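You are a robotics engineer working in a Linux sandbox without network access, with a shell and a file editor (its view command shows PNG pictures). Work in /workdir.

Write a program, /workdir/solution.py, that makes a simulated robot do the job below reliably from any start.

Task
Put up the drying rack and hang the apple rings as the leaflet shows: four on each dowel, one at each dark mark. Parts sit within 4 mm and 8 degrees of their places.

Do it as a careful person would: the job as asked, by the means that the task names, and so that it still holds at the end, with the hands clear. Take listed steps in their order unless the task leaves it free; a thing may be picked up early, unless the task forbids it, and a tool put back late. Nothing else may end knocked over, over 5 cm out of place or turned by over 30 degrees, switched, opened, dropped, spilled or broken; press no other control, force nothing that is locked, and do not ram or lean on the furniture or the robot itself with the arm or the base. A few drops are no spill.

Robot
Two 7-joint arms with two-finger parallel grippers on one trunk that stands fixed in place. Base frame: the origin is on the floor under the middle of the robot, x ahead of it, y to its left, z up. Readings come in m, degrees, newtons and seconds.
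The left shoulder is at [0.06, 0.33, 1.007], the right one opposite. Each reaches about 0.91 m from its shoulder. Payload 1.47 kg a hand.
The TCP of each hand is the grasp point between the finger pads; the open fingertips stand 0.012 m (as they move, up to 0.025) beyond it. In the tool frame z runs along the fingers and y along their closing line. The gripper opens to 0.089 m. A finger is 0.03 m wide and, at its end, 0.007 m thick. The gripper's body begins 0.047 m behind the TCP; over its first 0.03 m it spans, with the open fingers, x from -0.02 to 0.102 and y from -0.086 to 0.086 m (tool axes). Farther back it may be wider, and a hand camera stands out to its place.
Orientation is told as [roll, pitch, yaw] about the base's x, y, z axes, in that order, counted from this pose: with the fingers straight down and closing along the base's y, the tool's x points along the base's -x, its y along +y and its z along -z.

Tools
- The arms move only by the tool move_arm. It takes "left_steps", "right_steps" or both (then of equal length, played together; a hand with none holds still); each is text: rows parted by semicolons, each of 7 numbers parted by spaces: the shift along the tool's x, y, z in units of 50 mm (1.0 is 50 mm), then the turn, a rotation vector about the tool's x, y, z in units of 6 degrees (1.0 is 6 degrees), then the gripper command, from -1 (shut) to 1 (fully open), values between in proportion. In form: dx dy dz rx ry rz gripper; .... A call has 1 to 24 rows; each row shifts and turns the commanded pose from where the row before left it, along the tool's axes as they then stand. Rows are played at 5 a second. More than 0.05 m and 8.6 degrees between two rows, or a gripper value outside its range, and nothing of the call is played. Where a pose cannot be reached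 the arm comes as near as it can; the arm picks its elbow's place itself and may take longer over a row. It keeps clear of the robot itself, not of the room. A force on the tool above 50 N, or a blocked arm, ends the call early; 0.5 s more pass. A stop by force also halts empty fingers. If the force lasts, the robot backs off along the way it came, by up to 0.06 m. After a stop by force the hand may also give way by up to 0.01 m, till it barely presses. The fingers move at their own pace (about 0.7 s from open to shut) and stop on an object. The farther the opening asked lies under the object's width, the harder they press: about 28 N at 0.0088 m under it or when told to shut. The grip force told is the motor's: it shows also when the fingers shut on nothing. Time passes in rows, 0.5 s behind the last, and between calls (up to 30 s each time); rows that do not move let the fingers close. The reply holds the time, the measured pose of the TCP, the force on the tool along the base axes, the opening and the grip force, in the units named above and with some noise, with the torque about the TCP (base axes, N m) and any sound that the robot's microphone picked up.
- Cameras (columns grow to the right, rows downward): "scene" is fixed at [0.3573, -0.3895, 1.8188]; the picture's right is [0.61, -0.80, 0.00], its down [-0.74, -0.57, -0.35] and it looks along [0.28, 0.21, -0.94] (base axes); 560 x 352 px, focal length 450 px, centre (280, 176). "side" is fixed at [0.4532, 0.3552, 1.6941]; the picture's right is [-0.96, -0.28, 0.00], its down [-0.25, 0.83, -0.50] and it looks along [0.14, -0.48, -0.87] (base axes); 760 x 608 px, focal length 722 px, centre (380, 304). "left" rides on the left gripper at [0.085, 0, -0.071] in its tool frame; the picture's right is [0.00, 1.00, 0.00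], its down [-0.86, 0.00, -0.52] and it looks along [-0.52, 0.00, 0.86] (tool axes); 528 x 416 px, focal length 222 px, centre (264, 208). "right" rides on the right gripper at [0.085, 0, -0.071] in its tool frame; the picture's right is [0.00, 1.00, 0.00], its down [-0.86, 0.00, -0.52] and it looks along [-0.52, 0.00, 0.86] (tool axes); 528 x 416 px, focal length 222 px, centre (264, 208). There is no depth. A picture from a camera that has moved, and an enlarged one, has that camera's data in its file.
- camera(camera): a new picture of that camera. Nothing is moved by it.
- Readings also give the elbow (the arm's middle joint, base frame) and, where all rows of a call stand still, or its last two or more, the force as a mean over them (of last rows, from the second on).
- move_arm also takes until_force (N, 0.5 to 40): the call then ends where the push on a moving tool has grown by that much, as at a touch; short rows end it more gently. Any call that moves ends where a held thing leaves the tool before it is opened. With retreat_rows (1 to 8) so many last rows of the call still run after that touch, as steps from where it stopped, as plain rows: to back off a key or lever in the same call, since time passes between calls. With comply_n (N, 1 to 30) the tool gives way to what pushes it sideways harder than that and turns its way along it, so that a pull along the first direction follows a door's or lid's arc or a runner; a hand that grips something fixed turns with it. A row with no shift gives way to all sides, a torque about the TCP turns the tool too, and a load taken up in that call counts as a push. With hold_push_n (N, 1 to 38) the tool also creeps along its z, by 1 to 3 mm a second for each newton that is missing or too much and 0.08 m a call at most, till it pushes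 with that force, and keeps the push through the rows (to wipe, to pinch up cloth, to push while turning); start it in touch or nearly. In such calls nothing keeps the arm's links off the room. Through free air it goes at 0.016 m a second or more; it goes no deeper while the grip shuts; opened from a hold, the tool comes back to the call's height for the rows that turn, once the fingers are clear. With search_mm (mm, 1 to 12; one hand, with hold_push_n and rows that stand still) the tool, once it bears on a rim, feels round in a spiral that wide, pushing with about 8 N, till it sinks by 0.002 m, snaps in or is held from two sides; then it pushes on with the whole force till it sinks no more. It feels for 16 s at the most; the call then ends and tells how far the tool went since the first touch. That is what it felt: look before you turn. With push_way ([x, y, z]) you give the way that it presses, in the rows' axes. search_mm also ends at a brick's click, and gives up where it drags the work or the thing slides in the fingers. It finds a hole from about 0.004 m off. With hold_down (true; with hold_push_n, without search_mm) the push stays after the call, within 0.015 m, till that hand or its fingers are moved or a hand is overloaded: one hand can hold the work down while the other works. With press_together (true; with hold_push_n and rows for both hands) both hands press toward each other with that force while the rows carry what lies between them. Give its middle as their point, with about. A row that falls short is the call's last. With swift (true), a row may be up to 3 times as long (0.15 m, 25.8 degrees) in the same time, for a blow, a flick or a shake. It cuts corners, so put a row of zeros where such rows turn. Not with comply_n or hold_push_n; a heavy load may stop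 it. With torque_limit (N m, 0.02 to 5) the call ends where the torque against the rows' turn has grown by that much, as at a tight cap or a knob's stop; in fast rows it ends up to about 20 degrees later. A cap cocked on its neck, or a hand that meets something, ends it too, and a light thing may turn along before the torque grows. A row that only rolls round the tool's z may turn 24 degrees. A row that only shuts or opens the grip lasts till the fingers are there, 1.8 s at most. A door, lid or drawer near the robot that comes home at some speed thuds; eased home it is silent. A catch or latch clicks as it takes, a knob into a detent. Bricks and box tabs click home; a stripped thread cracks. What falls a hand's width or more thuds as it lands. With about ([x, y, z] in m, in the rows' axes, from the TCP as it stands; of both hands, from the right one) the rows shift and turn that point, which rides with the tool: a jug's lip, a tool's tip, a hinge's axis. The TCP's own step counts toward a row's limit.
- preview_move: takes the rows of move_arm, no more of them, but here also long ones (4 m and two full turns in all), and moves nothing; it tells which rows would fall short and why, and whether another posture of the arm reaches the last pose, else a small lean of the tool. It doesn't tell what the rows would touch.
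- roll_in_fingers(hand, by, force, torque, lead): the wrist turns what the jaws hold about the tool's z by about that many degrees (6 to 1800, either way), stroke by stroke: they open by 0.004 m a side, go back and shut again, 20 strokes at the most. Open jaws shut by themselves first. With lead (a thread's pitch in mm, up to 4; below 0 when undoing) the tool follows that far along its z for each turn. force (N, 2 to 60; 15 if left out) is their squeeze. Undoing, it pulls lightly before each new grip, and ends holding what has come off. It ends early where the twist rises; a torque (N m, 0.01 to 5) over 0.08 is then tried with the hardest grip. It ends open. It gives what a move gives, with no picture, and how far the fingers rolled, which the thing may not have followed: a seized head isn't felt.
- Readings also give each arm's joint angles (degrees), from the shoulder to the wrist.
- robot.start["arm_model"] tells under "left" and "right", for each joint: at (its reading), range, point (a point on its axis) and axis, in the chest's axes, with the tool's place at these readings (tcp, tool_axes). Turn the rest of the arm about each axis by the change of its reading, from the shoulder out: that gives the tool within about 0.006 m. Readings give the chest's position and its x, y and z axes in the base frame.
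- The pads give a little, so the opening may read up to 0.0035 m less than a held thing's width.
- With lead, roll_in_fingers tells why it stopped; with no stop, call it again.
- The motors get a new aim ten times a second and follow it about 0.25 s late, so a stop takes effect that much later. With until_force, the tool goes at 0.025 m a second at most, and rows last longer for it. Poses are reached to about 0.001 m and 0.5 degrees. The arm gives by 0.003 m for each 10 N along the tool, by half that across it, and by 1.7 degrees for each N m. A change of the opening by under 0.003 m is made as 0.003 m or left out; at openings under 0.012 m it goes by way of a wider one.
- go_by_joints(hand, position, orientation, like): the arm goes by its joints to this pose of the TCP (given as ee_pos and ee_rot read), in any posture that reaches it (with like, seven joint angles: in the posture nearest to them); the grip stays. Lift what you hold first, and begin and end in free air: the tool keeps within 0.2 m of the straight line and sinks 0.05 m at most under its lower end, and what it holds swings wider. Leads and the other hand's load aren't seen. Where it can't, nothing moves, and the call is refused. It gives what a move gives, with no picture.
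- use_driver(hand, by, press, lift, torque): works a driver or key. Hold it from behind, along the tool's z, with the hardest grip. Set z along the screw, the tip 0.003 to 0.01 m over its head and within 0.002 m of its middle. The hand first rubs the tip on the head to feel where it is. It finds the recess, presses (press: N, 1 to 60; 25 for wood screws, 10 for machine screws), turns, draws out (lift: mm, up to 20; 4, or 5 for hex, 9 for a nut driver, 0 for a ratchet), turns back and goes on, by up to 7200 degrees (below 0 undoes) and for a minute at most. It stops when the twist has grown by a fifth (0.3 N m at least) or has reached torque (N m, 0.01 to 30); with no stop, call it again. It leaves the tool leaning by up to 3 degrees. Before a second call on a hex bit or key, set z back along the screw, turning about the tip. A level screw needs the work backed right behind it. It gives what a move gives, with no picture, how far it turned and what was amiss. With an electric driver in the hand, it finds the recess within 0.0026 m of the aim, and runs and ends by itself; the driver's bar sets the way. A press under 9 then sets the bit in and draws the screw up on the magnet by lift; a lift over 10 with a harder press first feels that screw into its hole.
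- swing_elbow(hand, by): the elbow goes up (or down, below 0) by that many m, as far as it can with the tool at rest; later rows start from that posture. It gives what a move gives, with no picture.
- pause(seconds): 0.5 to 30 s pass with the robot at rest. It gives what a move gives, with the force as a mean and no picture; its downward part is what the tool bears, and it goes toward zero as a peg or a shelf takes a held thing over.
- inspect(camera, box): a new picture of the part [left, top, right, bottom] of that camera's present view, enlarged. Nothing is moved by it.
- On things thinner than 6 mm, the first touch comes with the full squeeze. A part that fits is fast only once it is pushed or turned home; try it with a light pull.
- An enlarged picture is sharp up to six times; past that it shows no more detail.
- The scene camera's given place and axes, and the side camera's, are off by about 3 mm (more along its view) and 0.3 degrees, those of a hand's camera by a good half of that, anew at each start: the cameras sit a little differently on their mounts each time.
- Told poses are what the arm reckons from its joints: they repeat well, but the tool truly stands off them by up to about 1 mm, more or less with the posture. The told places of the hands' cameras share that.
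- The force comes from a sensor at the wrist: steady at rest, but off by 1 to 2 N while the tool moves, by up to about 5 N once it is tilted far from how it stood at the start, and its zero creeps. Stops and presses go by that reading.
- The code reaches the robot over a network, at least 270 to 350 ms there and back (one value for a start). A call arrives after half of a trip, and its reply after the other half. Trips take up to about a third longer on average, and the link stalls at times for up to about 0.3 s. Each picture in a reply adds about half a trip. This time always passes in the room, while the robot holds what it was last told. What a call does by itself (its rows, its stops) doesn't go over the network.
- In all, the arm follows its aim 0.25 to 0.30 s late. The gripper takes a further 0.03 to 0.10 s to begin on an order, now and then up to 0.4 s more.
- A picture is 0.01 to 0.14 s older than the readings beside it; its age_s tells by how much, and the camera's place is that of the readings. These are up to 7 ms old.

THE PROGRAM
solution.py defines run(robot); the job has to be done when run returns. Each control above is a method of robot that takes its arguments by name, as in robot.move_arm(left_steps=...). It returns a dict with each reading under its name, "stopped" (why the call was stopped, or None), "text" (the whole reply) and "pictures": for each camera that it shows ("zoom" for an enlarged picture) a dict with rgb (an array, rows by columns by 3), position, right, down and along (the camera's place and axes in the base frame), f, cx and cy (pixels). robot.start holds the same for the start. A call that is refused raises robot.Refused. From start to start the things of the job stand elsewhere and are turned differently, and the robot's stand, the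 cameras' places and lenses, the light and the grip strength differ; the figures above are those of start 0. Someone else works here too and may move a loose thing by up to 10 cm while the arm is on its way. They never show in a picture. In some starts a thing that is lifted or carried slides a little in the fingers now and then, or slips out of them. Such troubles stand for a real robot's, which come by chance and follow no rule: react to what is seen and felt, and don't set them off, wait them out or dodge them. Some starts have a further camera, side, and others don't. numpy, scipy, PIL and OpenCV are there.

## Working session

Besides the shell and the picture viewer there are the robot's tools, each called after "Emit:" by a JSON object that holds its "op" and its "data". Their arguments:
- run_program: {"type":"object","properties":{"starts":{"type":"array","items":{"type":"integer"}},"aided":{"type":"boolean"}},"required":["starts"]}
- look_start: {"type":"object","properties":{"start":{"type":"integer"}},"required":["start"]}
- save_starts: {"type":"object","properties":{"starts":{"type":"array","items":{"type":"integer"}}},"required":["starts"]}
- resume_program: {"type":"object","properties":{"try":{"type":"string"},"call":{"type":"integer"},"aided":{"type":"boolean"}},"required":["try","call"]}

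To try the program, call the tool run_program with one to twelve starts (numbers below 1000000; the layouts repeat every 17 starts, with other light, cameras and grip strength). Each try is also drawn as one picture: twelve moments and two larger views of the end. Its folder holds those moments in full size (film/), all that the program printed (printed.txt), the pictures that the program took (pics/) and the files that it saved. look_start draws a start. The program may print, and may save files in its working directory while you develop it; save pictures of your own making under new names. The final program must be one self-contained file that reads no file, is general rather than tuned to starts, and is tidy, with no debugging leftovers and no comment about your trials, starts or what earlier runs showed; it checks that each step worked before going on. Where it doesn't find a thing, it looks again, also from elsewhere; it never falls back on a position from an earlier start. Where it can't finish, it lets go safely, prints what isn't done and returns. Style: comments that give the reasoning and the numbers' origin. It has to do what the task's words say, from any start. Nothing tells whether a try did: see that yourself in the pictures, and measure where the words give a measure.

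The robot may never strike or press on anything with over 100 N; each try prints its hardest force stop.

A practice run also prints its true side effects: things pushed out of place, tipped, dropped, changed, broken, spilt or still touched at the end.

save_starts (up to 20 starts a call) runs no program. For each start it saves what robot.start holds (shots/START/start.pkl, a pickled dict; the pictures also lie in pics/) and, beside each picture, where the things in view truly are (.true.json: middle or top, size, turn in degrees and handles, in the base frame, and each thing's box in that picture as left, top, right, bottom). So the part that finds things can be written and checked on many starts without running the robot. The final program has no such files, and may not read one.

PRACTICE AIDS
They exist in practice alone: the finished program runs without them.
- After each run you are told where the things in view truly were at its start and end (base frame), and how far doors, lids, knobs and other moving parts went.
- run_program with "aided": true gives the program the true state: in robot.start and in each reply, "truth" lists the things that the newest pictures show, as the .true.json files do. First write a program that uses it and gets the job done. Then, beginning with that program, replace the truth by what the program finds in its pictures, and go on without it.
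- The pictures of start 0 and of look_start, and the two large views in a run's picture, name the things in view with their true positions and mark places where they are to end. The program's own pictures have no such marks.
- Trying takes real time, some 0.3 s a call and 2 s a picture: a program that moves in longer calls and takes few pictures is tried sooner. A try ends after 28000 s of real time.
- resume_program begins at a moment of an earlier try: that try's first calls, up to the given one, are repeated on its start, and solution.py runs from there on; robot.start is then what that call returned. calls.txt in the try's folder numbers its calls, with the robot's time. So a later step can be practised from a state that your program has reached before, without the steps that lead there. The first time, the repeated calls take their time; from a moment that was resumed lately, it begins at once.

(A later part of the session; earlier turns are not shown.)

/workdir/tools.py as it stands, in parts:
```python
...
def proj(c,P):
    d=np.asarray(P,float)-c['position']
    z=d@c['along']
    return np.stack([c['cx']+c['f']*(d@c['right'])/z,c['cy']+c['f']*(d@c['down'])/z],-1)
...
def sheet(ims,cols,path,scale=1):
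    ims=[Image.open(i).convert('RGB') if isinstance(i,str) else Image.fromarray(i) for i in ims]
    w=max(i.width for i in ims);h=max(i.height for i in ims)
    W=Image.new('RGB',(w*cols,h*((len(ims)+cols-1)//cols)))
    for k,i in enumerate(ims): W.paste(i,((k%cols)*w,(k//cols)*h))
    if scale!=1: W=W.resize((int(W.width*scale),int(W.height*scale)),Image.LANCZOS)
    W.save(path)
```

View /workdir/pics/a.png

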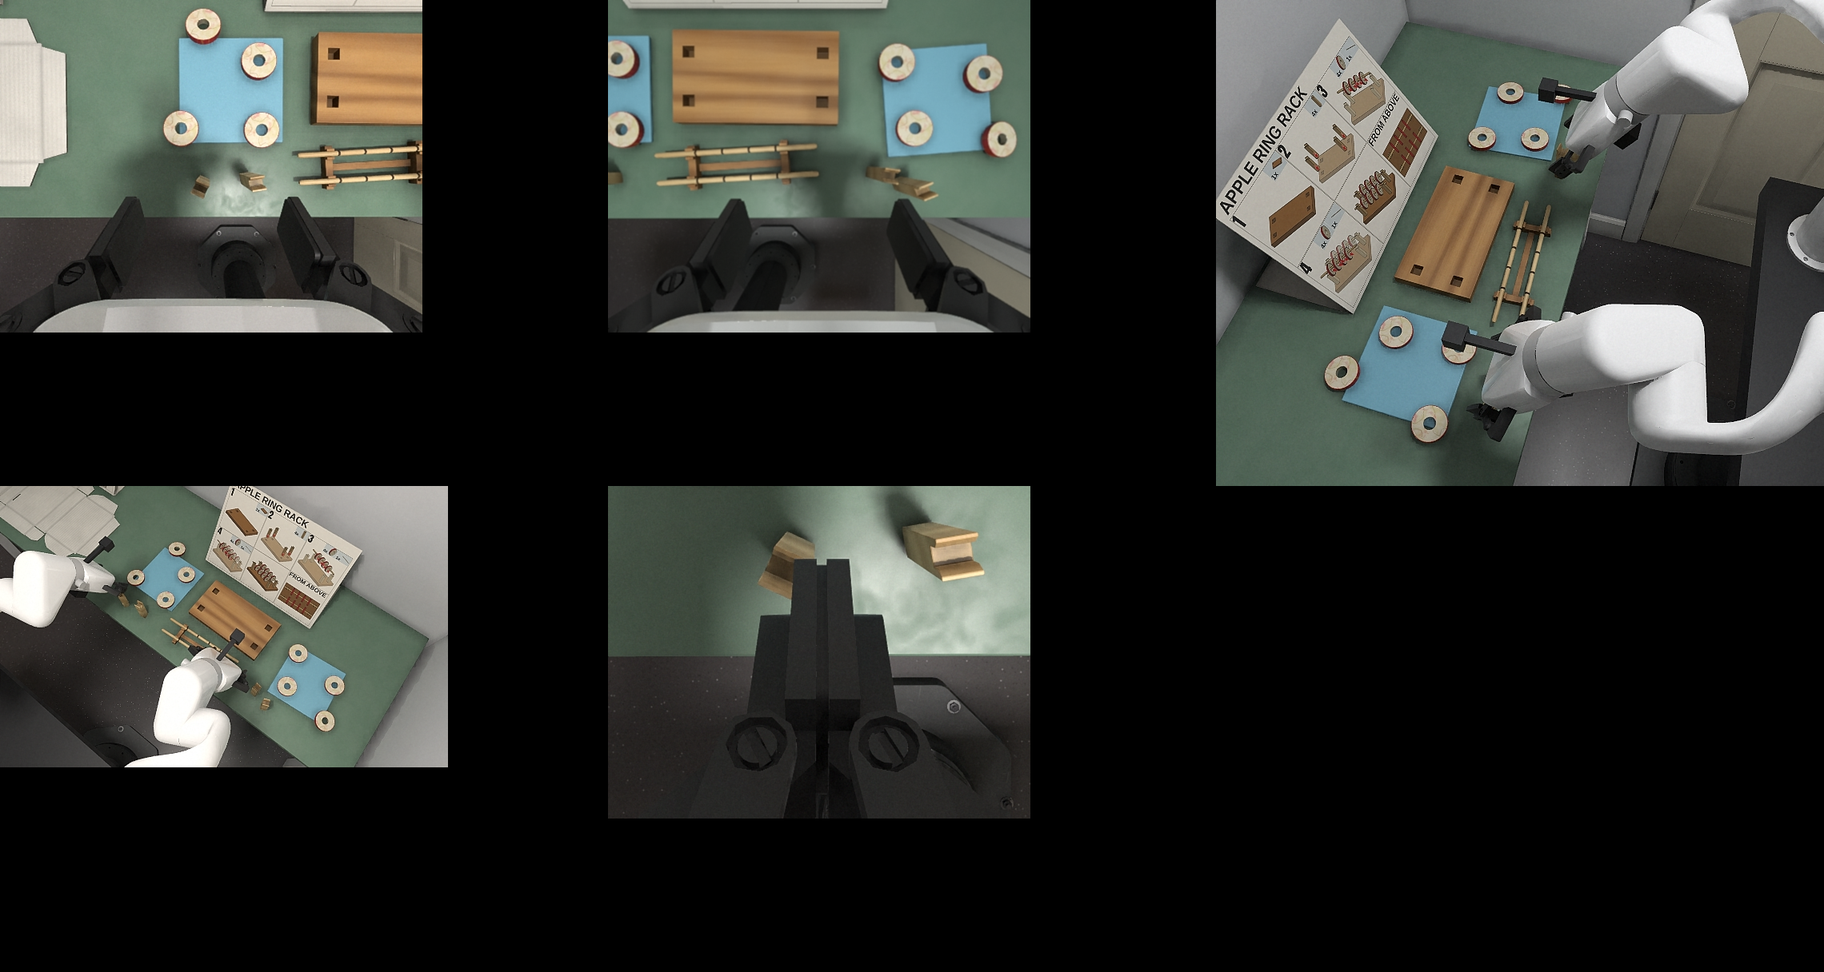

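```bash
cd /workdir
cat > lib0.py <<'E'
import numpy as np,time,cv2,pickle
from scipy.spatial.transform import Rotation as Rot
X,Y,Z=np.eye(3)
DOWN=np.diag([-1.,1.,-1.])
def unit(v): return np.asarray(v,float)/np.linalg.norm(v)
def turn(axis,deg): return Rot.from_rotvec(unit(axis)*np.radians(deg)).as_matrix()
def frame(z,x):
    z=unit(z);x=unit(x-z*(x@z));return np.column_stack([x,np.cross(z,x),z])
def leaning(heading,tilt): return turn(Z,heading+180)@turn(Y,tilt)@DOWN
class Hand:
    def __init__(s,robot,name,state):
        s.robot,s.name,s.state=robot,name,state;s.grip=1.
    def __getitem__(s,k): return s.state[s.name+'_'+k]
    @property
    def p(s): return np.array(s['ee_pos'])
    @property
    def R(s): return Rot.from_euler('xyz',s['ee_rot'],degrees=True).as_matrix()@DOWN
    @property
    def f(s): return np.array(s['ft_force'])
    def take(s,r):
        s.state.update(r);return r
    def rows(s,rows,**kw):
        t='; '.join(' '.join('%.5f'%v for v in r) for r in rows)
        return s.take(s.robot.move_arm(**{s.name+'_steps':t},**kw))
    def move(s,p,R=None,step=0.03,deg=7,settle=0,**kw):
        p0,R0=s.p,s.R
        if R is None:R=R0
        w=Rot.from_matrix(R0.T@R).as_rotvec();d=np.asarray(p)-p0
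        n=int(max(1,np.ceil(np.linalg.norm(d)/step),np.ceil(np.degrees(np.linalg.norm(w))/deg)))
        rows=[[*((R0@Rot.from_rotvec(w*i/n).as_matrix()).T@d/n/0.05),*(np.degrees(w)/n/6),s.grip] for i in range(n)]+[[0]*6+[s.grip]]*settle
        for i in range(0,len(rows),24):
            r=s.rows(rows[i:i+24],**kw)
            if r['stopped']:print('STOP',r['stopped']);break
        return r
    def open(s,gap,n=1):
        s.grip=float(np.clip(gap/0.0444-1,-1,1));return s.rows([[0]*6+[s.grip]]*n)
    def joints(s,p,R,like=None):
        o=Rot.from_matrix(R@DOWN).as_euler('xyz',degrees=True)
        kw={} if like is None else {'like':list(like)}
        return s.take(s.robot.go_by_joints(hand=s.name,position=[float(v) for v in p],orientation=[float(v) for v in o],**kw))
    def err(s,p,R):
        return np.round((s.p-p)*1000,1),np.round(np.degrees(Rot.from_matrix(s.R@R.T).as_rotvec()),1)
def hands(robot):
    st=dict(robot.start);return Hand(robot,'left',st),Hand(robot,'right',st)
E
cat > exp.py <<'E'
def run(robot):
    L,R=hands(robot)
    R0=leaning(0,0);p=np.array([0.55,0.05,0.95])
    L.joints(p,R0);print(L.err(p,R0))
    for i in range(3): L.rows([[0]*6+[1]]*2);print('zero',L.err(p,R0))
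    for i in range(6): L.rows([[0.004,0,0,0,0,0,1]]);print('x+.2',L.err(p,R0))
    for i in range(6): L.rows([[0,0.004,0,0,0,0,1]]);print('y-.2',L.err(p,R0))
    for i in range(3): L.move(p,R0);print('corr',L.err(p,R0))
    for d in ([0.05,0,0],[0,0.05,0],[0,0,-0.05],[0,0,0]):
        L.move(p+d,R0);print('go',L.err(p+d,R0))
        L.rows([[0]*6+[1]]*2);print('  wait',L.err(p+d,R0))
        L.move(p+d,R0,settle=1);print('  corr',L.err(p+d,R0))
    Rr=frame(np.array([0,np.cos(np.radians(31)),-np.sin(np.radians(31))]),-Z)
    Rr=frame(np.array([0,np.cos(np.radians(31)),np.sin(np.radians(31))]),Z)
    Rr=frame(np.array([np.sin(np.radians(31)),np.cos(np.radians(31)),0]),X)
    cam=p+[0,-0.25,0.05]
    pr=cam-Rr@[0.085,0,-0.071]
    R.joints(pr,Rr);print(R['joint angles'])
    out=[]
    for yaw in (0,90):
        L.move(p,leaning(yaw,0));L.move(p,leaning(yaw,0))
        for gap in (0.089,0.058,0.018,0.008):
            L.open(gap)
            pic=robot.inspect(camera='right',box=[264-132,208-104,264+132,208+104])['pictures']['zoom']
            pl=robot.camera(camera='left')['pictures']['left']
            out.append((yaw,gap,L['finger_gap'],L.p,L.R,pic,pl))
    pickle.dump(out,open('grip.pkl','wb'))
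E
cat lib0.py exp.py > solution.py
```

```text
(no output)
```

Emit:
{"op": "run_program", "data": {"starts": [0]}}

```text
start 0: the program ran to its end; ended at 73 s after 60 calls; force stops 0; side effects: none; picture: runs/005_start0/film.png
truly, at the start (base frame, m): drying rack base middle [0.724, -0.151, 0.76], turned -91.0 degrees; forked post middle [0.556, 0.164, 0.793], turned -115.0 degrees; forked post middle [0.563, 0.091, 0.793], turned -80.0 degrees; forked post middle [0.573, -0.338, 0.793], turned -98.0 degrees; forked post middle [0.554, -0.383, 0.793], turned -68.0 degrees; wooden dowel middle [0.564, -0.121, 0.768], turned -87.0 degrees; apple ring middle [0.646, 0.199, 0.76], turned -86.0 degrees; apple ring middle [0.643, 0.067, 0.76], turned -61.0 degrees; apple ring middle [0.814, 0.162, 0.758], turned -103.0 degrees; apple ring middle [0.756, 0.072, 0.76], turned -90.0 degrees; wooden dowel middle [0.608, -0.119, 0.768], turned -87.0 degrees; apple ring middle [0.644, -0.404, 0.76], turned -86.0 degrees; apple ring middle [0.627, -0.545, 0.759], turned 53.0 degrees; apple ring middle [0.75, -0.375, 0.76], turned 108.0 degrees; apple ring middle [0.731, -0.515, 0.76], turned 143.0 degrees; dowel rest middle [0.586, -0.12, 0.759], turned -87.0 degrees
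truly, at the end (base frame, m): drying rack base middle [0.724, -0.151, 0.76], turned -91.0 degrees; forked post middle [0.556, 0.164, 0.793], turned -115.0 degrees; forked post middle [0.563, 0.091, 0.793], turned -80.0 degrees; forked post middle [0.573, -0.338, 0.793], turned -98.0 degrees; forked post middle [0.554, -0.383, 0.793], turned -68.0 degrees; wooden dowel middle [0.564, -0.121, 0.768], turned -87.0 degrees; apple ring middle [0.646, 0.199, 0.76], turned -86.0 degrees; apple ring middle [0.643, 0.067, 0.76], turned -61.0 degrees; apple ring middle [0.814, 0.162, 0.758], turned -103.0 degrees; apple ring middle [0.756, 0.072, 0.76], turned -90.0 degrees; wooden dowel middle [0.608, -0.119, 0.768], turned -87.0 degrees; apple ring middle [0.644, -0.404, 0.76], turned -86.0 degrees; apple ring middle [0.627, -0.545, 0.759], turned 53.0 degrees; apple ring middle [0.75, -0.375, 0.76], turned 108.0 degrees; apple ring middle [0.731, -0.515, 0.76], turned 143.0 degrees; dowel rest middle [0.586, -0.12, 0.759], turned -87.0 degrees
(array([0.1, 0.1, 0.2]), array([-0.1, -0. ,  0.2]))
zero (array([-0.2, -0.5,  0.1]), array([-0. , -0.1,  0. ]))
zero (array([-0.2, -0.5,  0.1]), array([-0. , -0.1,  0. ]))
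zero (array([-0.2, -0.5,  0.1]), array([-0. , -0.1,  0. ]))
x+.2 (array([0.6, 0.4, 0. ]), array([-0. , -0.1,  0. ]))
x+.2 (array([0.6, 0.3, 0. ]), array([-0. , -0.1,  0. ]))
x+.2 (array([0.6, 0.3, 0. ]), array([-0. , -0.1,  0. ]))
x+.2 (array([0.6, 0.3, 0. ]), array([-0. , -0.1,  0. ]))
x+.2 (array([0.6, 0.3, 0. ]), array([-0. , -0.1,  0. ]))
x+.2 (array([0.6, 0.3, 0. ]), array([-0. , -0.1,  0. ]))
y-.2 (array([0.6, 0.3, 0. ]), array([-0. , -0.1,  0. ]))
y-.2 (array([ 1.3, -0.6,  0.1]), array([-0. , -0.1,  0. ]))
y-.2 (array([ 1.3, -0.6,  0.1]), array([-0. , -0.1,  0. ]))
y-.2 (array([ 1.3, -0.6,  0.1]), array([-0. , -0.1,  0. ]))
y-.2 (array([ 1.3, -0.6,  0.1]), array([-0. , -0.1,  0. ]))
y-.2 (array([ 1.3, -0.6,  0.1]), array([-0. , -0.1,  0. ]))
corr (array([-0.4, -0.6,  0.1]), array([-0. , -0.1,  0. ]))
corr (array([0.6, 0.2, 0.1]), array([-0. , -0.1,  0. ]))
corr (array([-0.3, -0.7,  0.1]), array([-0. , -0.1,  0. ]))
go (array([-0.1,  0.6, -0.6]), array([ 0.1,  0.7, -0.1]))
  wait (array([-0.2,  0.9, -0.6]), array([ 0.1,  0.6, -0. ]))
  corr (array([ 0.3, -0.2,  0. ]), array([-0. , -0.1,  0. ]))
go (array([-0.1, -0.6, -0.3]), array([-0. , -0.1,  0. ]))
  wait (array([-0.1, -0.6, -0.2]), array([-0. , -0.1,  0. ]))
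  corr (array([-0.6,  0.1, -0.1]), array([-0. , -0.1,  0. ]))
go (array([ 0.2, -0.5,  0. ]), array([-0. , -0.1, -0.1]))
  wait (array([ 0.2, -0.3,  0.3]), array([-0. , -0.1,  0. ]))
  corr (array([ 0.2, -0.3,  0.3]), array([-0. , -0.1,  0. ]))
go (array([ 0.5,  1.7, -0.5]), array([ 0. ,  0.5, -0. ]))
  wait (array([ 0.4,  1.3, -0.5]), array([ 0. ,  0.5, -0. ]))
  corr (array([-0.3,  0. ,  0.5]), array([-0.1, -0.2, -0. ]))
[0.3, -3.0, 7.8, 147.8, 123.7, 68.9, -60.7]
```

```bash
cd /workdir; ls runs/005_start0; python3 - <<'E'
from tools import *
import pickle
out=pickle.load(open('runs/005_start0/grip.pkl','rb'))
ims=[]
for yaw,gap,g,p,R,pic,pl in out:
    # resample onto the tool plane facing the camera, 0.4 mm/px
    res=0.0004
    a=(np.arange(500)-250)*res; b=(np.arange(480)-380)*res
    if yaw==0: P=p+(a[None,:,None]+0.03)*R[:,0]+b[:,None,None]*R[:,2]-Y*0 if False else p+(a[None,:,None]+0.03)*R[:,0]+b[:,None,None]*R[:,2]+np.array([0,-g/2-0.007,0])
    else: P=p+a[None,:,None]*R[:,1]+b[:,None,None]*R[:,2]+np.array([0,-0.015,0])
    uv=proj(pic,P).astype(np.float32)-.5
    im=cv2.remap(pic['rgb'],uv[...,0],uv[...,1],cv2.INTER_CUBIC)
    im=(255*(im/255.)**0.55).astype(np.uint8)
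    x0=250-75 if yaw==0 else 250
    for k in range(-20,21):
        cv2.line(im,(x0+25*k,377),(x0+25*k,383),(255,0,0));cv2.line(im,(x0-3,380+25*k),(x0+3,380+25*k),(255,0,0))
    ims.append(im);print(yaw,gap,g)
sheet(ims,4,'pics/a.png')
E
```

```text
calls.txt
film
film.png
grip.pkl
pics
printed.txt
solution.py
0 0.089 0.0888
0 0.058 0.0579
0 0.018 0.018
0 0.008 0.0081
90 0.089 0.0888
90 0.058 0.0579
90 0.018 0.018
90 0.008 0.0081
```

View /workdir/pics/a.png

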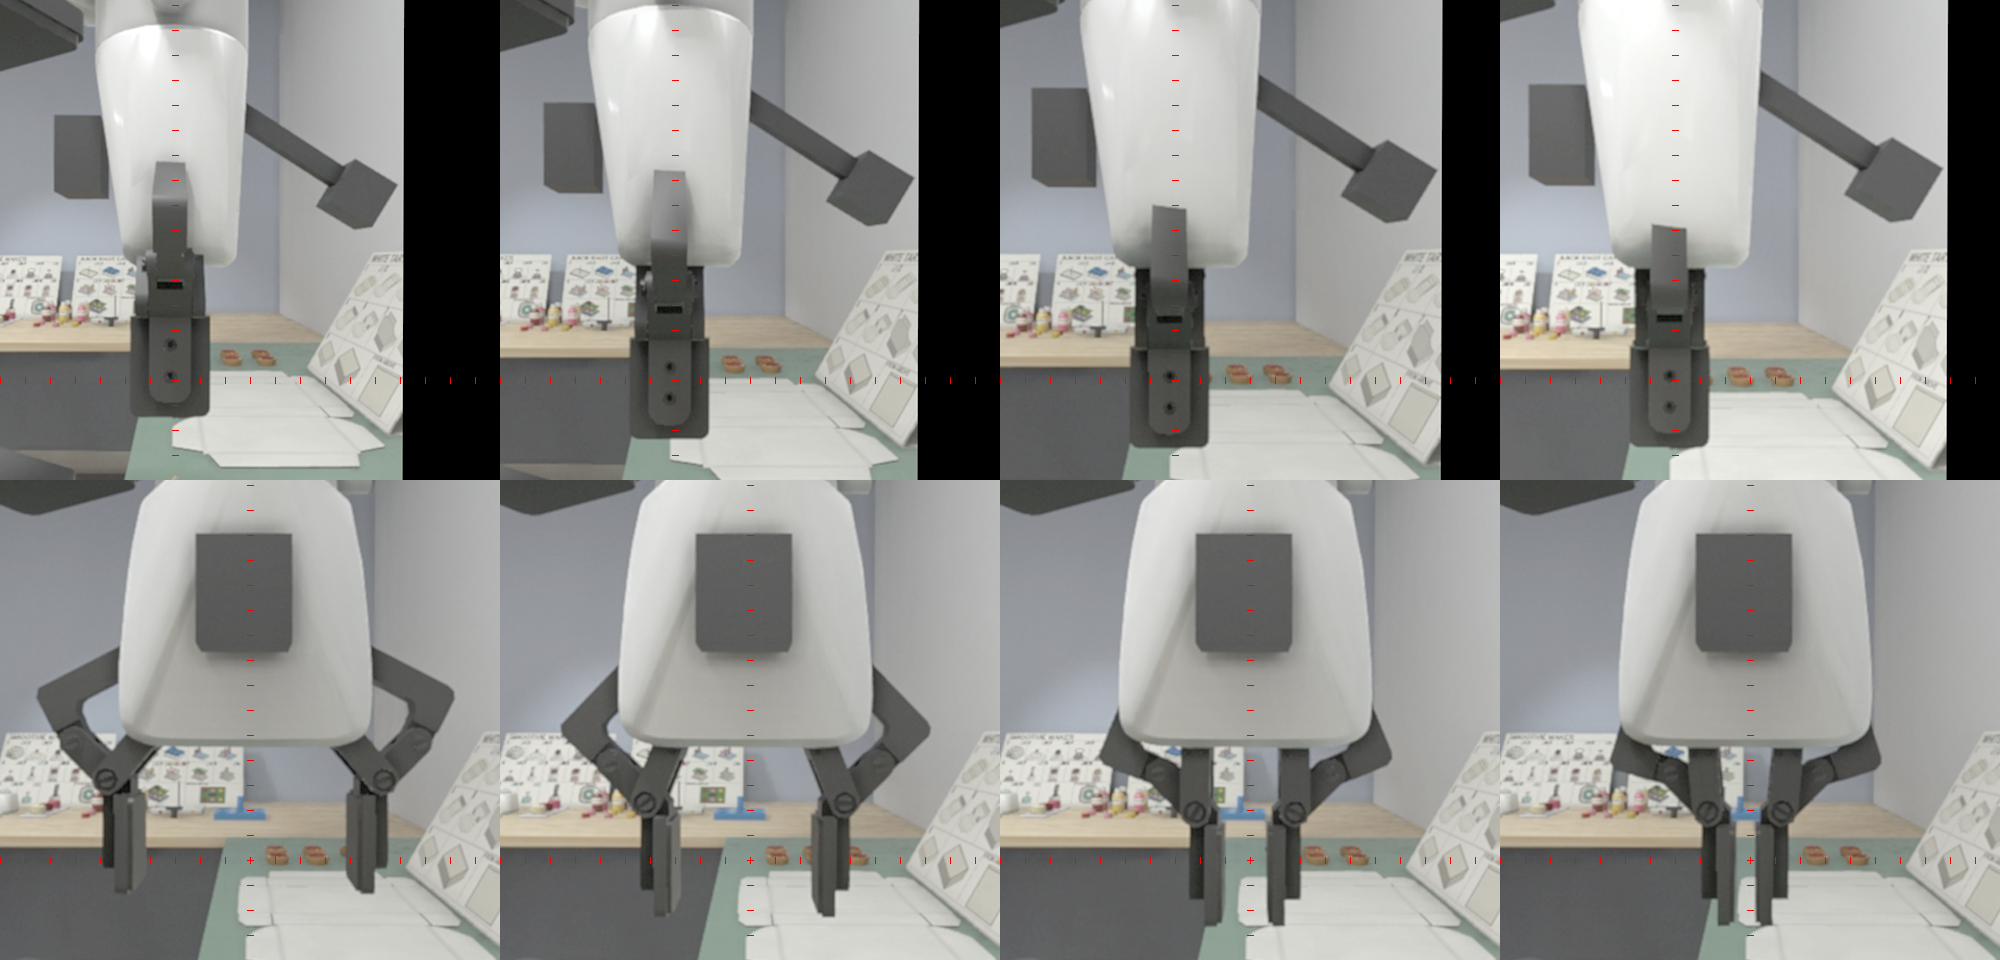

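```bash
cd /workdir
cat > exp.py <<'E'
def run(robot):
    L,R=hands(robot)
    R0=leaning(0,30);p=np.array([0.72,0.05,0.90])
    L.joints(p,R0);print(L.err(p,R0))
    def show(t): print(t,*L.err(p,R0),L['joint angles'],L.state['time'])
    for i in range(3): L.take(robot.pause(seconds=1));show('pause')
    for i in range(2): L.rows([[0]*6+[1]]*2);show('zero')
    for i in range(12): L.rows([[0,0.004,0,0,0,0,1]]);show('y-.2')
    for i in range(12): L.rows([[0,-0.004,0,0,0,0,1]]);show('y+.2')
    d=R0.T@X*0.004
    for i in range(10): L.rows([[*d,0,0,0,1]]);show('x+.2')
    for i in range(10): L.rows([[*-d,0,0,0,1]]);show('x-.2')
    for i in range(3): L.take(robot.pause(seconds=2));show('pause')
    d=R0.T@Z*0.1
    for i in range(8): L.rows([[*-d,0,0,0,1]]);show('z-5')
    for i in range(4): L.rows([[*d*2,0,0,0,1]],until_force=10);show('z+10 slow')
    for i in range(4): L.joints(p,R0,L['joint angles']);show('joints')
E
cat lib0.py exp.py > solution.py
```

```text
(no output)
```

Emit:
{"op": "run_program", "data": {"starts": [0]}}

```text
start 0: the program ran to its end; ended at 86 s after 69 calls; force stops 0; side effects: none; picture: runs/006_start0/film.png
truly, at the start (base frame, m): drying rack base middle [0.724, -0.151, 0.76], turned -91.0 degrees; forked post middle [0.556, 0.164, 0.793], turned -115.0 degrees; forked post middle [0.563, 0.091, 0.793], turned -80.0 degrees; forked post middle [0.573, -0.338, 0.793], turned -98.0 degrees; forked post middle [0.554, -0.383, 0.793], turned -68.0 degrees; wooden dowel middle [0.564, -0.121, 0.768], turned -87.0 degrees; apple ring middle [0.646, 0.199, 0.76], turned -86.0 degrees; apple ring middle [0.643, 0.067, 0.76], turned -61.0 degrees; apple ring middle [0.814, 0.162, 0.758], turned -103.0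 degrees; apple ring middle [0.756, 0.072, 0.76], turned -90.0 degrees; wooden dowel middle [0.608, -0.119, 0.768], turned -87.0 degrees; apple ring middle [0.644, -0.404, 0.76], turned -86.0 degrees; apple ring middle [0.627, -0.545, 0.759], turned 53.0 degrees; apple ring middle [0.75, -0.375, 0.76], turned 108.0 degrees; apple ring middle [0.731, -0.515, 0.76], turned 143.0 degrees; dowel rest middle [0.586, -0.12, 0.759], turned -87.0 degrees
truly, at the end (base frame, m): drying rack base middle [0.724, -0.151, 0.76], turned -91.0 degrees; forked post middle [0.556, 0.164, 0.793], turned -115.0 degrees; forked post middle [0.563, 0.091, 0.793], turned -80.0 degrees; forked post middle [0.573, -0.338, 0.793], turned -98.0 degrees; forked post middle [0.554, -0.383, 0.793], turned -68.0 degrees; wooden dowel middle [0.564, -0.121, 0.768], turned -87.0 degrees; apple ring middle [0.646, 0.199, 0.76], turned -86.0 degrees; apple ring middle [0.643, 0.067, 0.76], turned -61.0 degrees; apple ring middle [0.814, 0.162, 0.758], turned -103.0 degrees; apple ring middle [0.756, 0.072, 0.76], turned -90.0 degrees; wooden dowel middle [0.608, -0.119, 0.768], turned -87.0 degrees; apple ring middle [0.644, -0.404, 0.76], turned -86.0 degrees; apple ring middle [0.627, -0.545, 0.759], turned 53.0 degrees; apple ring middle [0.75, -0.375, 0.76], turned 108.0 degrees; apple ring middle [0.731, -0.515, 0.76], turned 143.0 degrees; small blue board middle [0.711, 0.116, 0.753], turned -90.0 degrees
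.0] 48.3
x-.2 [ 1.4 -0.1  0.2] [0.1 0.1 0. ] [60.6, 46.1, -45.9, 87.8, 30.3, 32.1, 10.0] 49.3
x-.2 [ 1.4 -0.1  0.2] [0.1 0.1 0. ] [60.6, 46.1, -45.9, 87.8, 30.3, 32.1, 10.0] 50.4
x-.2 [ 1.4 -0.1  0.2] [0.1 0.1 0. ] [60.6, 46.1, -45.9, 87.8, 30.3, 32.1, 10.0] 51.5
x-.2 [ 1.4 -0.1  0.2] [0.1 0.1 0. ] [60.6, 46.1, -45.9, 87.8, 30.3, 32.1, 10.0] 52.5
x-.2 [ 1.4 -0.1  0.2] [0.1 0.1 0. ] [60.6, 46.1, -45.9, 87.8, 30.3, 32.1, 10.0] 53.6
x-.2 [ 1.4 -0.1  0.2] [0.1 0.1 0. ] [60.6, 46.1, -45.9, 87.8, 30.3, 32.1, 10.0] 54.7
x-.2 [ 1.4 -0.1  0.2] [0.1 0.1 0. ] [60.6, 46.1, -45.9, 87.8, 30.3, 32.1, 10.0] 55.7
x-.2 [0.2 0.2 0.3] [0.1 0.1 0. ] [60.9, 45.8, -46.0, 88.3, 30.2, 31.9, 10.0] 56.8
x-.2 [0.2 0.2 0.2] [0.1 0.1 0. ] [60.8, 45.8, -46.0, 88.2, 30.2, 31.9, 10.0] 57.9
x-.2 [0.2 0.2 0.2] [0.1 0.1 0. ] [60.8, 45.8, -46.0, 88.2, 30.2, 31.9, 10.0] 59.0
pause [0.2 0.2 0.2] [0.1 0.1 0. ] [60.8, 45.8, -46.0, 88.2, 30.2, 31.9, 10.0] 61.8
pause [0.2 0.2 0.2] [0.1 0.1 0. ] [60.8, 45.8, -46.0, 88.2, 30.2, 31.9, 10.0] 64.6
pause [0.2 0.2 0.2] [0.1 0.1 0. ] [60.8, 45.8, -46.0, 88.2, 30.2, 31.9, 10.0] 67.5
z-5 [ 0.2  0.  -5.1] [0.1 0.2 0. ] [60.6, 46.2, -45.6, 88.4, 30.4, 31.4, 10.0] 68.5
z-5 [  0.4  -0.1 -10.4] [0.1 0.1 0. ] [60.4, 46.6, -45.2, 88.5, 30.6, 30.8, 9.9] 69.6
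z-5 [  0.2   0.3 -15.2] [0.1 0.1 0. ] [60.2, 46.9, -44.8, 88.8, 30.9, 30.2, 9.8] 70.7
z-5 [  0.1  -0.2 -19.8] [0.1 0.1 0. ] [60.1, 47.3, -44.5, 88.8, 31.0, 29.7, 9.8] 71.7
z-5 [  0.1  -0.3 -25.2] [0.1 0.1 0. ] [59.8, 47.7, -44.0, 89.0, 31.3, 29.1, 9.7] 72.8
z-5 [  0.1  -0.3 -29.6] [0.1 0.1 0. ] [59.6, 48.0, -43.7, 89.1, 31.5, 28.6, 9.6] 73.8
z-5 [  0.1  -0.1 -34.6] [0.1 0.2 0. ] [59.4, 48.4, -43.3, 89.2, 31.7, 28.1, 9.5] 74.9
z-5 [  0.4   0.3 -39.9] [0.1 0.1 0. ] [59.1, 48.8, -42.9, 89.3, 31.9, 27.5, 9.4] 76.0
z+10 slow [ -0.3  -0.1 -29.1] [0.1 0.1 0. ] [59.6, 47.8, -43.5, 89.2, 31.2, 28.5, 9.7] 77.2
z+10 slow [ -0.3   0.3 -19.8] [0.1 0.1 0. ] [59.9, 47.0, -44.2, 89.0, 30.6, 29.5, 9.9] 78.5
z+10 slow [-0.2 -0.1 -9.1] [ 0.   0.1 -0. ] [60.2, 46.2, -44.8, 88.7, 29.9, 30.6, 10.3] 79.8
z+10 slow [-0.3  0.5  0.7] [0.1 0.1 0. ] [60.5, 45.4, -45.4, 88.4, 29.2, 31.7, 10.6] 81.1
joints [-0.3  0.4  0.5] [0.1 0.1 0. ] [60.5, 45.4, -45.4, 88.4, 29.2, 31.7, 10.6] 82.2
joints [-0.3  0.4  0.6] [0.1 0.1 0. ] [60.5, 45.4, -45.4, 88.4, 29.2, 31.7, 10.6] 83.2
joints [-0.3  0.4  0.6] [0.1 0.1 0. ] [60.5, 45.4, -45.4, 88.4, 29.2, 31.7, 10.6] 84.3
joints [-0.3  0.4  0.6] [0.1 0.1 0. ] [60.5, 45.4, -45.4, 88.4, 29.2, 31.7, 10.6] 85.4
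```

```bash
cd /workdir; cat runs/006_start0/printed.txt
```

```text
(array([-0.3,  0.2,  0.3]), array([0.1, 0.1, 0.1]))
pause [-0.2  0.1  0.3] [0.1 0.1 0. ] [60.9, 45.9, -46.1, 88.2, 30.3, 32.0, 10.0] 5.8
pause [-0.2  0.1  0.3] [0.1 0.1 0. ] [60.9, 45.9, -46.1, 88.2, 30.3, 32.0, 10.0] 7.6
pause [-0.2  0.1  0.3] [0.1 0.1 0. ] [60.9, 45.9, -46.1, 88.2, 30.3, 32.0, 10.0] 9.4
zero [-0.2  0.1  0.3] [0.1 0.1 0. ] [60.9, 45.9, -46.1, 88.2, 30.3, 32.0, 10.0] 10.7
zero [-0.2  0.1  0.3] [0.1 0.1 0. ] [60.9, 45.9, -46.1, 88.2, 30.3, 32.0, 10.0] 12.0
y-.2 [-0.2  0.1  0.3] [0.1 0.1 0. ] [60.9, 45.9, -46.1, 88.2, 30.3, 32.0, 10.0] 13.0
y-.2 [-0.2  0.1  0.3] [0.1 0.1 0. ] [60.9, 45.9, -46.1, 88.2, 30.3, 32.0, 10.0] 14.1
y-.2 [-0.2  0.1  0.3] [0.1 0.1 0. ] [60.9, 45.9, -46.1, 88.2, 30.3, 32.0, 10.0] 15.2
y-.2 [-0.3 -1.4  0.3] [0.1 0.1 0. ] [61.0, 46.0, -46.1, 88.1, 30.2, 32.0, 10.2] 16.2
y-.2 [-0.3 -1.3  0.3] [0.1 0.1 0. ] [61.0, 46.0, -46.1, 88.1, 30.2, 32.0, 10.2] 17.3
y-.2 [-0.3 -1.3  0.3] [0.1 0.1 0. ] [61.0, 46.0, -46.1, 88.1, 30.2, 32.0, 10.2] 18.4
y-.2 [-0.3 -1.3  0.3] [0.1 0.1 0. ] [61.0, 46.0, -46.1, 88.1, 30.2, 32.0, 10.2] 19.4
y-.2 [-0.3 -1.3  0.3] [0.1 0.1 0. ] [61.0, 46.0, -46.1, 88.1, 30.2, 32.0, 10.2] 20.5
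y-.2 [-0.3 -1.3  0.3] [0.1 0.1 0. ] [61.0, 46.0, -46.1, 88.1, 30.2, 32.0, 10.2] 21.6
y-.2 [ 0.5 -2.  -0.2] [0.1 0.1 0. ] [60.9, 46.1, -46.1, 87.8, 30.2, 32.2, 10.3] 22.6
y-.2 [ 0.5 -2.  -0.1] [0.1 0.1 0. ] [60.9, 46.1, -46.1, 87.8, 30.2, 32.2, 10.3] 23.7
y-.2 [ 0.5 -2.1 -0.1] [0.1 0.1 0. ] [60.9, 46.1, -46.1, 87.8, 30.2, 32.2, 10.3] 24.8
y+.2 [ 0.5 -2.1 -0.1] [0.1 0.1 0. ] [60.9, 46.1, -46.1, 87.8, 30.2, 32.2, 10.3] 25.8
y+.2 [ 0.5 -2.1 -0.1] [0.1 0.1 0. ] [60.9, 46.1, -46.1, 87.8, 30.2, 32.2, 10.3] 26.9
y+.2 [ 0.5 -2.1 -0.1] [0.1 0.1 0. ] [60.9, 46.1, -46.1, 87.8, 30.2, 32.2, 10.3] 28.0
y+.2 [-0.1 -1.4  0.1] [0.1 0.1 0. ] [61.0, 45.9, -46.1, 88.1, 30.2, 32.0, 10.2] 29.0
y+.2 [-0.1 -1.4  0.1] [0.1 0.1 0. ] [61.0, 46.0, -46.1, 88.1, 30.2, 32.0, 10.2] 30.1
y+.2 [-0.1 -1.4  0.1] [0.1 0.1 0. ] [61.0, 46.0, -46.1, 88.1, 30.2, 32.0, 10.2] 31.2
y+.2 [-0.1 -1.3  0.1] [0.1 0.1 0. ] [61.0, 46.0, -46.1, 88.1, 30.2, 32.0, 10.2] 32.2
y+.2 [-0.1 -1.4  0.1] [0.1 0.1 0. ] [61.0, 46.0, -46.1, 88.1, 30.2, 32.0, 10.2] 33.3
y+.2 [-0.1 -1.3  0.1] [0.1 0.1 0. ] [61.0, 46.0, -46.1, 88.1, 30.2, 32.0, 10.2] 34.4
y+.2 [0.2 0.2 0.3] [0.1 0.1 0. ] [60.8, 45.8, -46.0, 88.2, 30.2, 32.0, 10.0] 35.4
y+.2 [0.2 0.1 0.3] [0.1 0.1 0. ] [60.9, 45.8, -46.0, 88.2, 30.2, 32.0, 10.0] 36.5
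y+.2 [0.2 0.1 0.3] [0.1 0.1 0. ] [60.9, 45.8, -46.0, 88.2, 30.2, 32.0, 10.0] 37.6
x+.2 [0.2 0.1 0.3] [0.1 0.1 0. ] [60.9, 45.8, -46.0, 88.2, 30.2, 32.0, 10.0] 38.6
x+.2 [0.1 0.  0.3] [0.1 0.1 0. ] [60.9, 45.8, -46.0, 88.2, 30.2, 32.0, 10.0] 39.7
x+.2 [0.2 0.1 0.3] [0.1 0.1 0. ] [60.9, 45.8, -46.0, 88.2, 30.2, 32.0, 10.0] 40.8
x+.2 [1.4 0.  0.1] [0.1 0.2 0. ] [60.6, 46.1, -45.9, 87.8, 30.3, 32.1, 10.0] 41.9
x+.2 [ 1.4 -0.1  0.2] [0.1 0.1 0. ] [60.6, 46.1, -45.9, 87.8, 30.3, 32.1, 10.0] 42.9
x+.2 [ 1.4 -0.1  0.2] [0.1 0.1 0. ] [60.6, 46.1, -45.9, 87.8, 30.3, 32.1, 10.0] 44.0
x+.2 [ 1.4 -0.1  0.2] [0.1 0.1 0. ] [60.6, 46.1, -45.9, 87.8, 30.3, 32.1, 10.0] 45.1
x+.2 [ 1.4 -0.1  0.2] [0.1 0.1 0. ] [60.6, 46.1, -45.9, 87.8, 30.3, 32.1, 10.0] 46.1
x+.2 [ 1.4 -0.1  0.2] [0.1 0.1 0. ] [60.6, 46.1, -45.9, 87.8, 30.3, 32.1, 10.0] 47.2
x+.2 [ 1.4 -0.1  0.2] [0.1 0.1 0. ] [60.6, 46.1, -45.9, 87.8, 30.3, 32.1, 10.0] 48.3
x-.2 [ 1.4 -0.1  0.2] [0.1 0.1 0. ] [60.6, 46.1, -45.9, 87.8, 30.3, 32.1, 10.0] 49.3
x-.2 [ 1.4 -0.1  0.2] [0.1 0.1 0. ] [60.6, 46.1, -45.9, 87.8, 30.3, 32.1, 10.0] 50.4
x-.2 [ 1.4 -0.1  0.2] [0.1 0.1 0. ] [60.6, 46.1, -45.9, 87.8, 30.3, 32.1, 10.0] 51.5
x-.2 [ 1.4 -0.1  0.2] [0.1 0.1 0. ] [60.6, 46.1, -45.9, 87.8, 30.3, 32.1, 10.0] 52.5
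x-.2 [ 1.4 -0.1  0.2] [0.1 0.1 0. ] [60.6, 46.1, -45.9, 87.8, 30.3, 32.1, 10.0] 53.6
x-.2 [ 1.4 -0.1  0.2] [0.1 0.1 0. ] [60.6, 46.1, -45.9, 87.8, 30.3, 32.1, 10.0] 54.7
x-.2 [ 1.4 -0.1  0.2] [0.1 0.1 0. ] [60.6, 46.1, -45.9, 87.8, 30.3, 32.1, 10.0] 55.7
x-.2 [0.2 0.2 0.3] [0.1 0.1 0. ] [60.9, 45.8, -46.0, 88.3, 30.2, 31.9, 10.0] 56.8
x-.2 [0.2 0.2 0.2] [0.1 0.1 0. ] [60.8, 45.8, -46.0, 88.2, 30.2, 31.9, 10.0] 57.9
x-.2 [0.2 0.2 0.2] [0.1 0.1 0. ] [60.8, 45.8, -46.0, 88.2, 30.2, 31.9, 10.0] 59.0
pause [0.2 0.2 0.2] [0.1 0.1 0. ] [60.8, 45.8, -46.0, 88.2, 30.2, 31.9, 10.0] 61.8
pause [0.2 0.2 0.2] [0.1 0.1 0. ] [60.8, 45.8, -46.0, 88.2, 30.2, 31.9, 10.0] 64.6
pause [0.2 0.2 0.2] [0.1 0.1 0. ] [60.8, 45.8, -46.0, 88.2, 30.2, 31.9, 10.0] 67.5
z-5 [ 0.2  0.  -5.1] [0.1 0.2 0. ] [60.6, 46.2, -45.6, 88.4, 30.4, 31.4, 10.0] 68.5
z-5 [  0.4  -0.1 -10.4] [0.1 0.1 0. ] [60.4, 46.6, -45.2, 88.5, 30.6, 30.8, 9.9] 69.6
z-5 [  0.2   0.3 -15.2] [0.1 0.1 0. ] [60.2, 46.9, -44.8, 88.8, 30.9, 30.2, 9.8] 70.7
z-5 [  0.1  -0.2 -19.8] [0.1 0.1 0. ] [60.1, 47.3, -44.5, 88.8, 31.0, 29.7, 9.8] 71.7
z-5 [  0.1  -0.3 -25.2] [0.1 0.1 0. ] [59.8, 47.7, -44.0, 89.0, 31.3, 29.1, 9.7] 72.8
z-5 [  0.1  -0.3 -29.6] [0.1 0.1 0. ] [59.6, 48.0, -43.7, 89.1, 31.5, 28.6, 9.6] 73.8
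z-5 [  0.1  -0.1 -34.6] [0.1 0.2 0. ] [59.4, 48.4, -43.3, 89.2, 31.7, 28.1, 9.5] 74.9
z-5 [  0.4   0.3 -39.9] [0.1 0.1 0. ] [59.1, 48.8, -42.9, 89.3, 31.9, 27.5, 9.4] 76.0
z+10 slow [ -0.3  -0.1 -29.1] [0.1 0.1 0. ] [59.6, 47.8, -43.5, 89.2, 31.2, 28.5, 9.7] 77.2
z+10 slow [ -0.3   0.3 -19.8] [0.1 0.1 0. ] [59.9, 47.0, -44.2, 89.0, 30.6, 29.5, 9.9] 78.5
z+10 slow [-0.2 -0.1 -9.1] [ 0.   0.1 -0. ] [60.2, 46.2, -44.8, 88.7, 29.9, 30.6, 10.3] 79.8
z+10 slow [-0.3  0.5  0.7] [0.1 0.1 0. ] [60.5, 45.4, -45.4, 88.4, 29.2, 31.7, 10.6] 81.1
joints [-0.3  0.4  0.5] [0.1 0.1 0. ] [60.5, 45.4, -45.4, 88.4, 29.2, 31.7, 10.6] 82.2
joints [-0.3  0.4  0.6] [0.1 0.1 0. ] [60.5, 45.4, -45.4, 88.4, 29.2, 31.7, 10.6] 83.2
joints [-0.3  0.4  0.6] [0.1 0.1 0. ] [60.5, 45.4, -45.4, 88.4, 29.2, 31.7, 10.6] 84.3
joints [-0.3  0.4  0.6] [0.1 0.1 0. ] [60.5, 45.4, -45.4, 88.4, 29.2, 31.7, 10.6] 85.4
```

```bash
cd /workdir
python3 - <<'E'
s=open('/workdir/lib0.py').read()
a=s.index('    def move(');b=s.index('    def open(')
s=s[:a]+'''    def sync(s): s.cp,s.cR=s.p,s.R
    def move(s,p,R=None,step=0.03,deg=7,settle=0,ease=False,**kw):
        p0,R0=s.cp,s.cR
        if R is None:R=R0
        w=Rot.from_matrix(R0.T@R).as_rotvec();d=np.asarray(p)-p0
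        n=int(max(1,np.ceil(np.linalg.norm(d)/step),np.ceil(np.degrees(np.linalg.norm(w))/deg)))
        t=np.linspace(0,1,n+1)
        if ease: n=int(np.ceil(n*1.57))+1;t=(1-np.cos(np.linspace(0,np.pi,n+1)))/2
        rows=[[*((R0@Rot.from_rotvec(w*t[i]).as_matrix()).T@d*(t[i+1]-t[i])/0.05),*(np.degrees(w)*(t[i+1]-t[i])/6),s.grip] for i in range(n)]+[[0]*6+[s.grip]]*settle
        for i in range(0,len(rows),24):
            r=s.rows(rows[i:i+24],**kw)
            if r['stopped']:print('STOP',r['stopped']);break
        s.cp,s.cR=np.array(p,float),R
        e=s.err(p,R)
        if r['stopped'] or np.abs(e[0]).max()>2.5 or np.abs(e[1]).max()>1:
            print('   off',e,s['joint angles'],[l for l in r['text'].split('\\n') if 'short' in l]);s.sync()
        return r
'''+s[b:]
s=s.replace("s.robot,s.name,s.state=robot,name,state;s.grip=1.","s.robot,s.name,s.state=robot,name,state;s.grip=1.;s.sync()")
s=s.replace("        return s.take(s.robot.go_by_joints(hand=s.name,position=[float(v) for v in p],orientation=[float(v) for v in o],**kw))","        r=s.take(s.robot.go_by_joints(hand=s.name,position=[float(v) for v in p],orientation=[float(v) for v in o],**kw));s.sync();return r")
s+='''
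def tipz(gap): return .012+np.sqrt(.055**2-(gap/2-.00894)**2)-.04204
def truth(robot,name=None,cam='scene'):
    T=robot.camera(camera=cam)['truth']
    return [t for t in T if name is None or name in t['name']]
def extra(r):
    return [l for l in r['text'].split('\\n') if not l.split(':')[0] in ('time','chest position','chest axes') and not (l.split(':')[0] in r and l.startswith(('left_','right_'))) and 'joints allow' not in l]
'''
open('/workdir/lib0.py','w').write(s)
E
cat > exp.py <<'E'
def run(robot):
    L,R=hands(robot)
    T=robot.start['truth']
    base=[t for t in T if 'base' in t['name']][0]
    B=turn(Z,base['yaw']+90);bc=np.array(base['centre'])
    posts=[t for t in T if 'post' in t['name']]
    L.joints([0.5,0.25,0.98],leaning(0,30));R.joints([0.5,-0.35,0.98],leaning(0,30))
    TILT=35
    for H,sg in ((L,1),(R,-1)):
        mine=sorted([t for t in posts if sg*(t['centre'][1]-bc[1])>0],key=lambda t:-t['centre'][0])
        for t,sx in zip(mine,(1,-1)):
            top=np.array([*t['centre'][:2],0.837])
            R0=leaning(t['yaw']+90,TILT)
            g=np.array([-0.003,0,0.012])
            p=top-0.013*Z-R0@g
            H.grip=0.028/0.0444-1
            H.move(p+0.06*Z,R0)
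            robot.inspect(camera=H.name,box=[176,130,352,290])
            H.move(p,R0,until_force=5)
            r=H.open(0);print('grip',H['finger_gap'],H['grasp_force'],H.f,extra(r))
            H.move(p+0.11*Z,R0);print('lifted',H['finger_gap'],H.f)
            foot=R0.T@(top-0.087*Z-p)
            R1=leaning(base['yaw']+90,TILT)
            s=bc+B@[sx*0.038,sg*0.105,0.01]
            p1=s-R1@foot
            H.move(p1+0.09*Z,R1)
            H.move(p1+0.004*Z,R1,settle=1);print('over',H.err(p1,R1),H['joint angles'])
            robot.inspect(camera=H.name,box=[220,170,308,260])
            r=H.move(p1-0.02*Z,R1,step=0.002,until_force=4);print('down',H.err(p1,R1),H.f,extra(r))
            if H.p[2]>p1[2]-0.004:
                r=H.rows([[0]*6+[-1]]*2,hold_push_n=10,search_mm=3,push_way=[float(v) for v in H.R.T@-Z]);H.sync();print('search',H.err(p1,R1),H.f,extra(r))
            for k in range(5):
                r=H.move(H.cp-0.0015*Z,settle=2);print('  push',H.err(p1,R1),H.f,H['torque'],extra(r))
                if H.f[2]>20:break
            H.move(p1-0.014*Z)
            H.open(0.03);H.move(H.cp+0.06*Z)
            robot.inspect(camera=H.name,box=[176,130,352,290])
        H.move([0.5,sg*0.3,0.98],leaning(0,30))
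    print([ (t['centre'],t['yaw'],t['tilt'],t['foot_top_z']) for t in truth(robot,'post')])
E
cat lib0.py exp.py > solution.py
```

```text
(no output)
```

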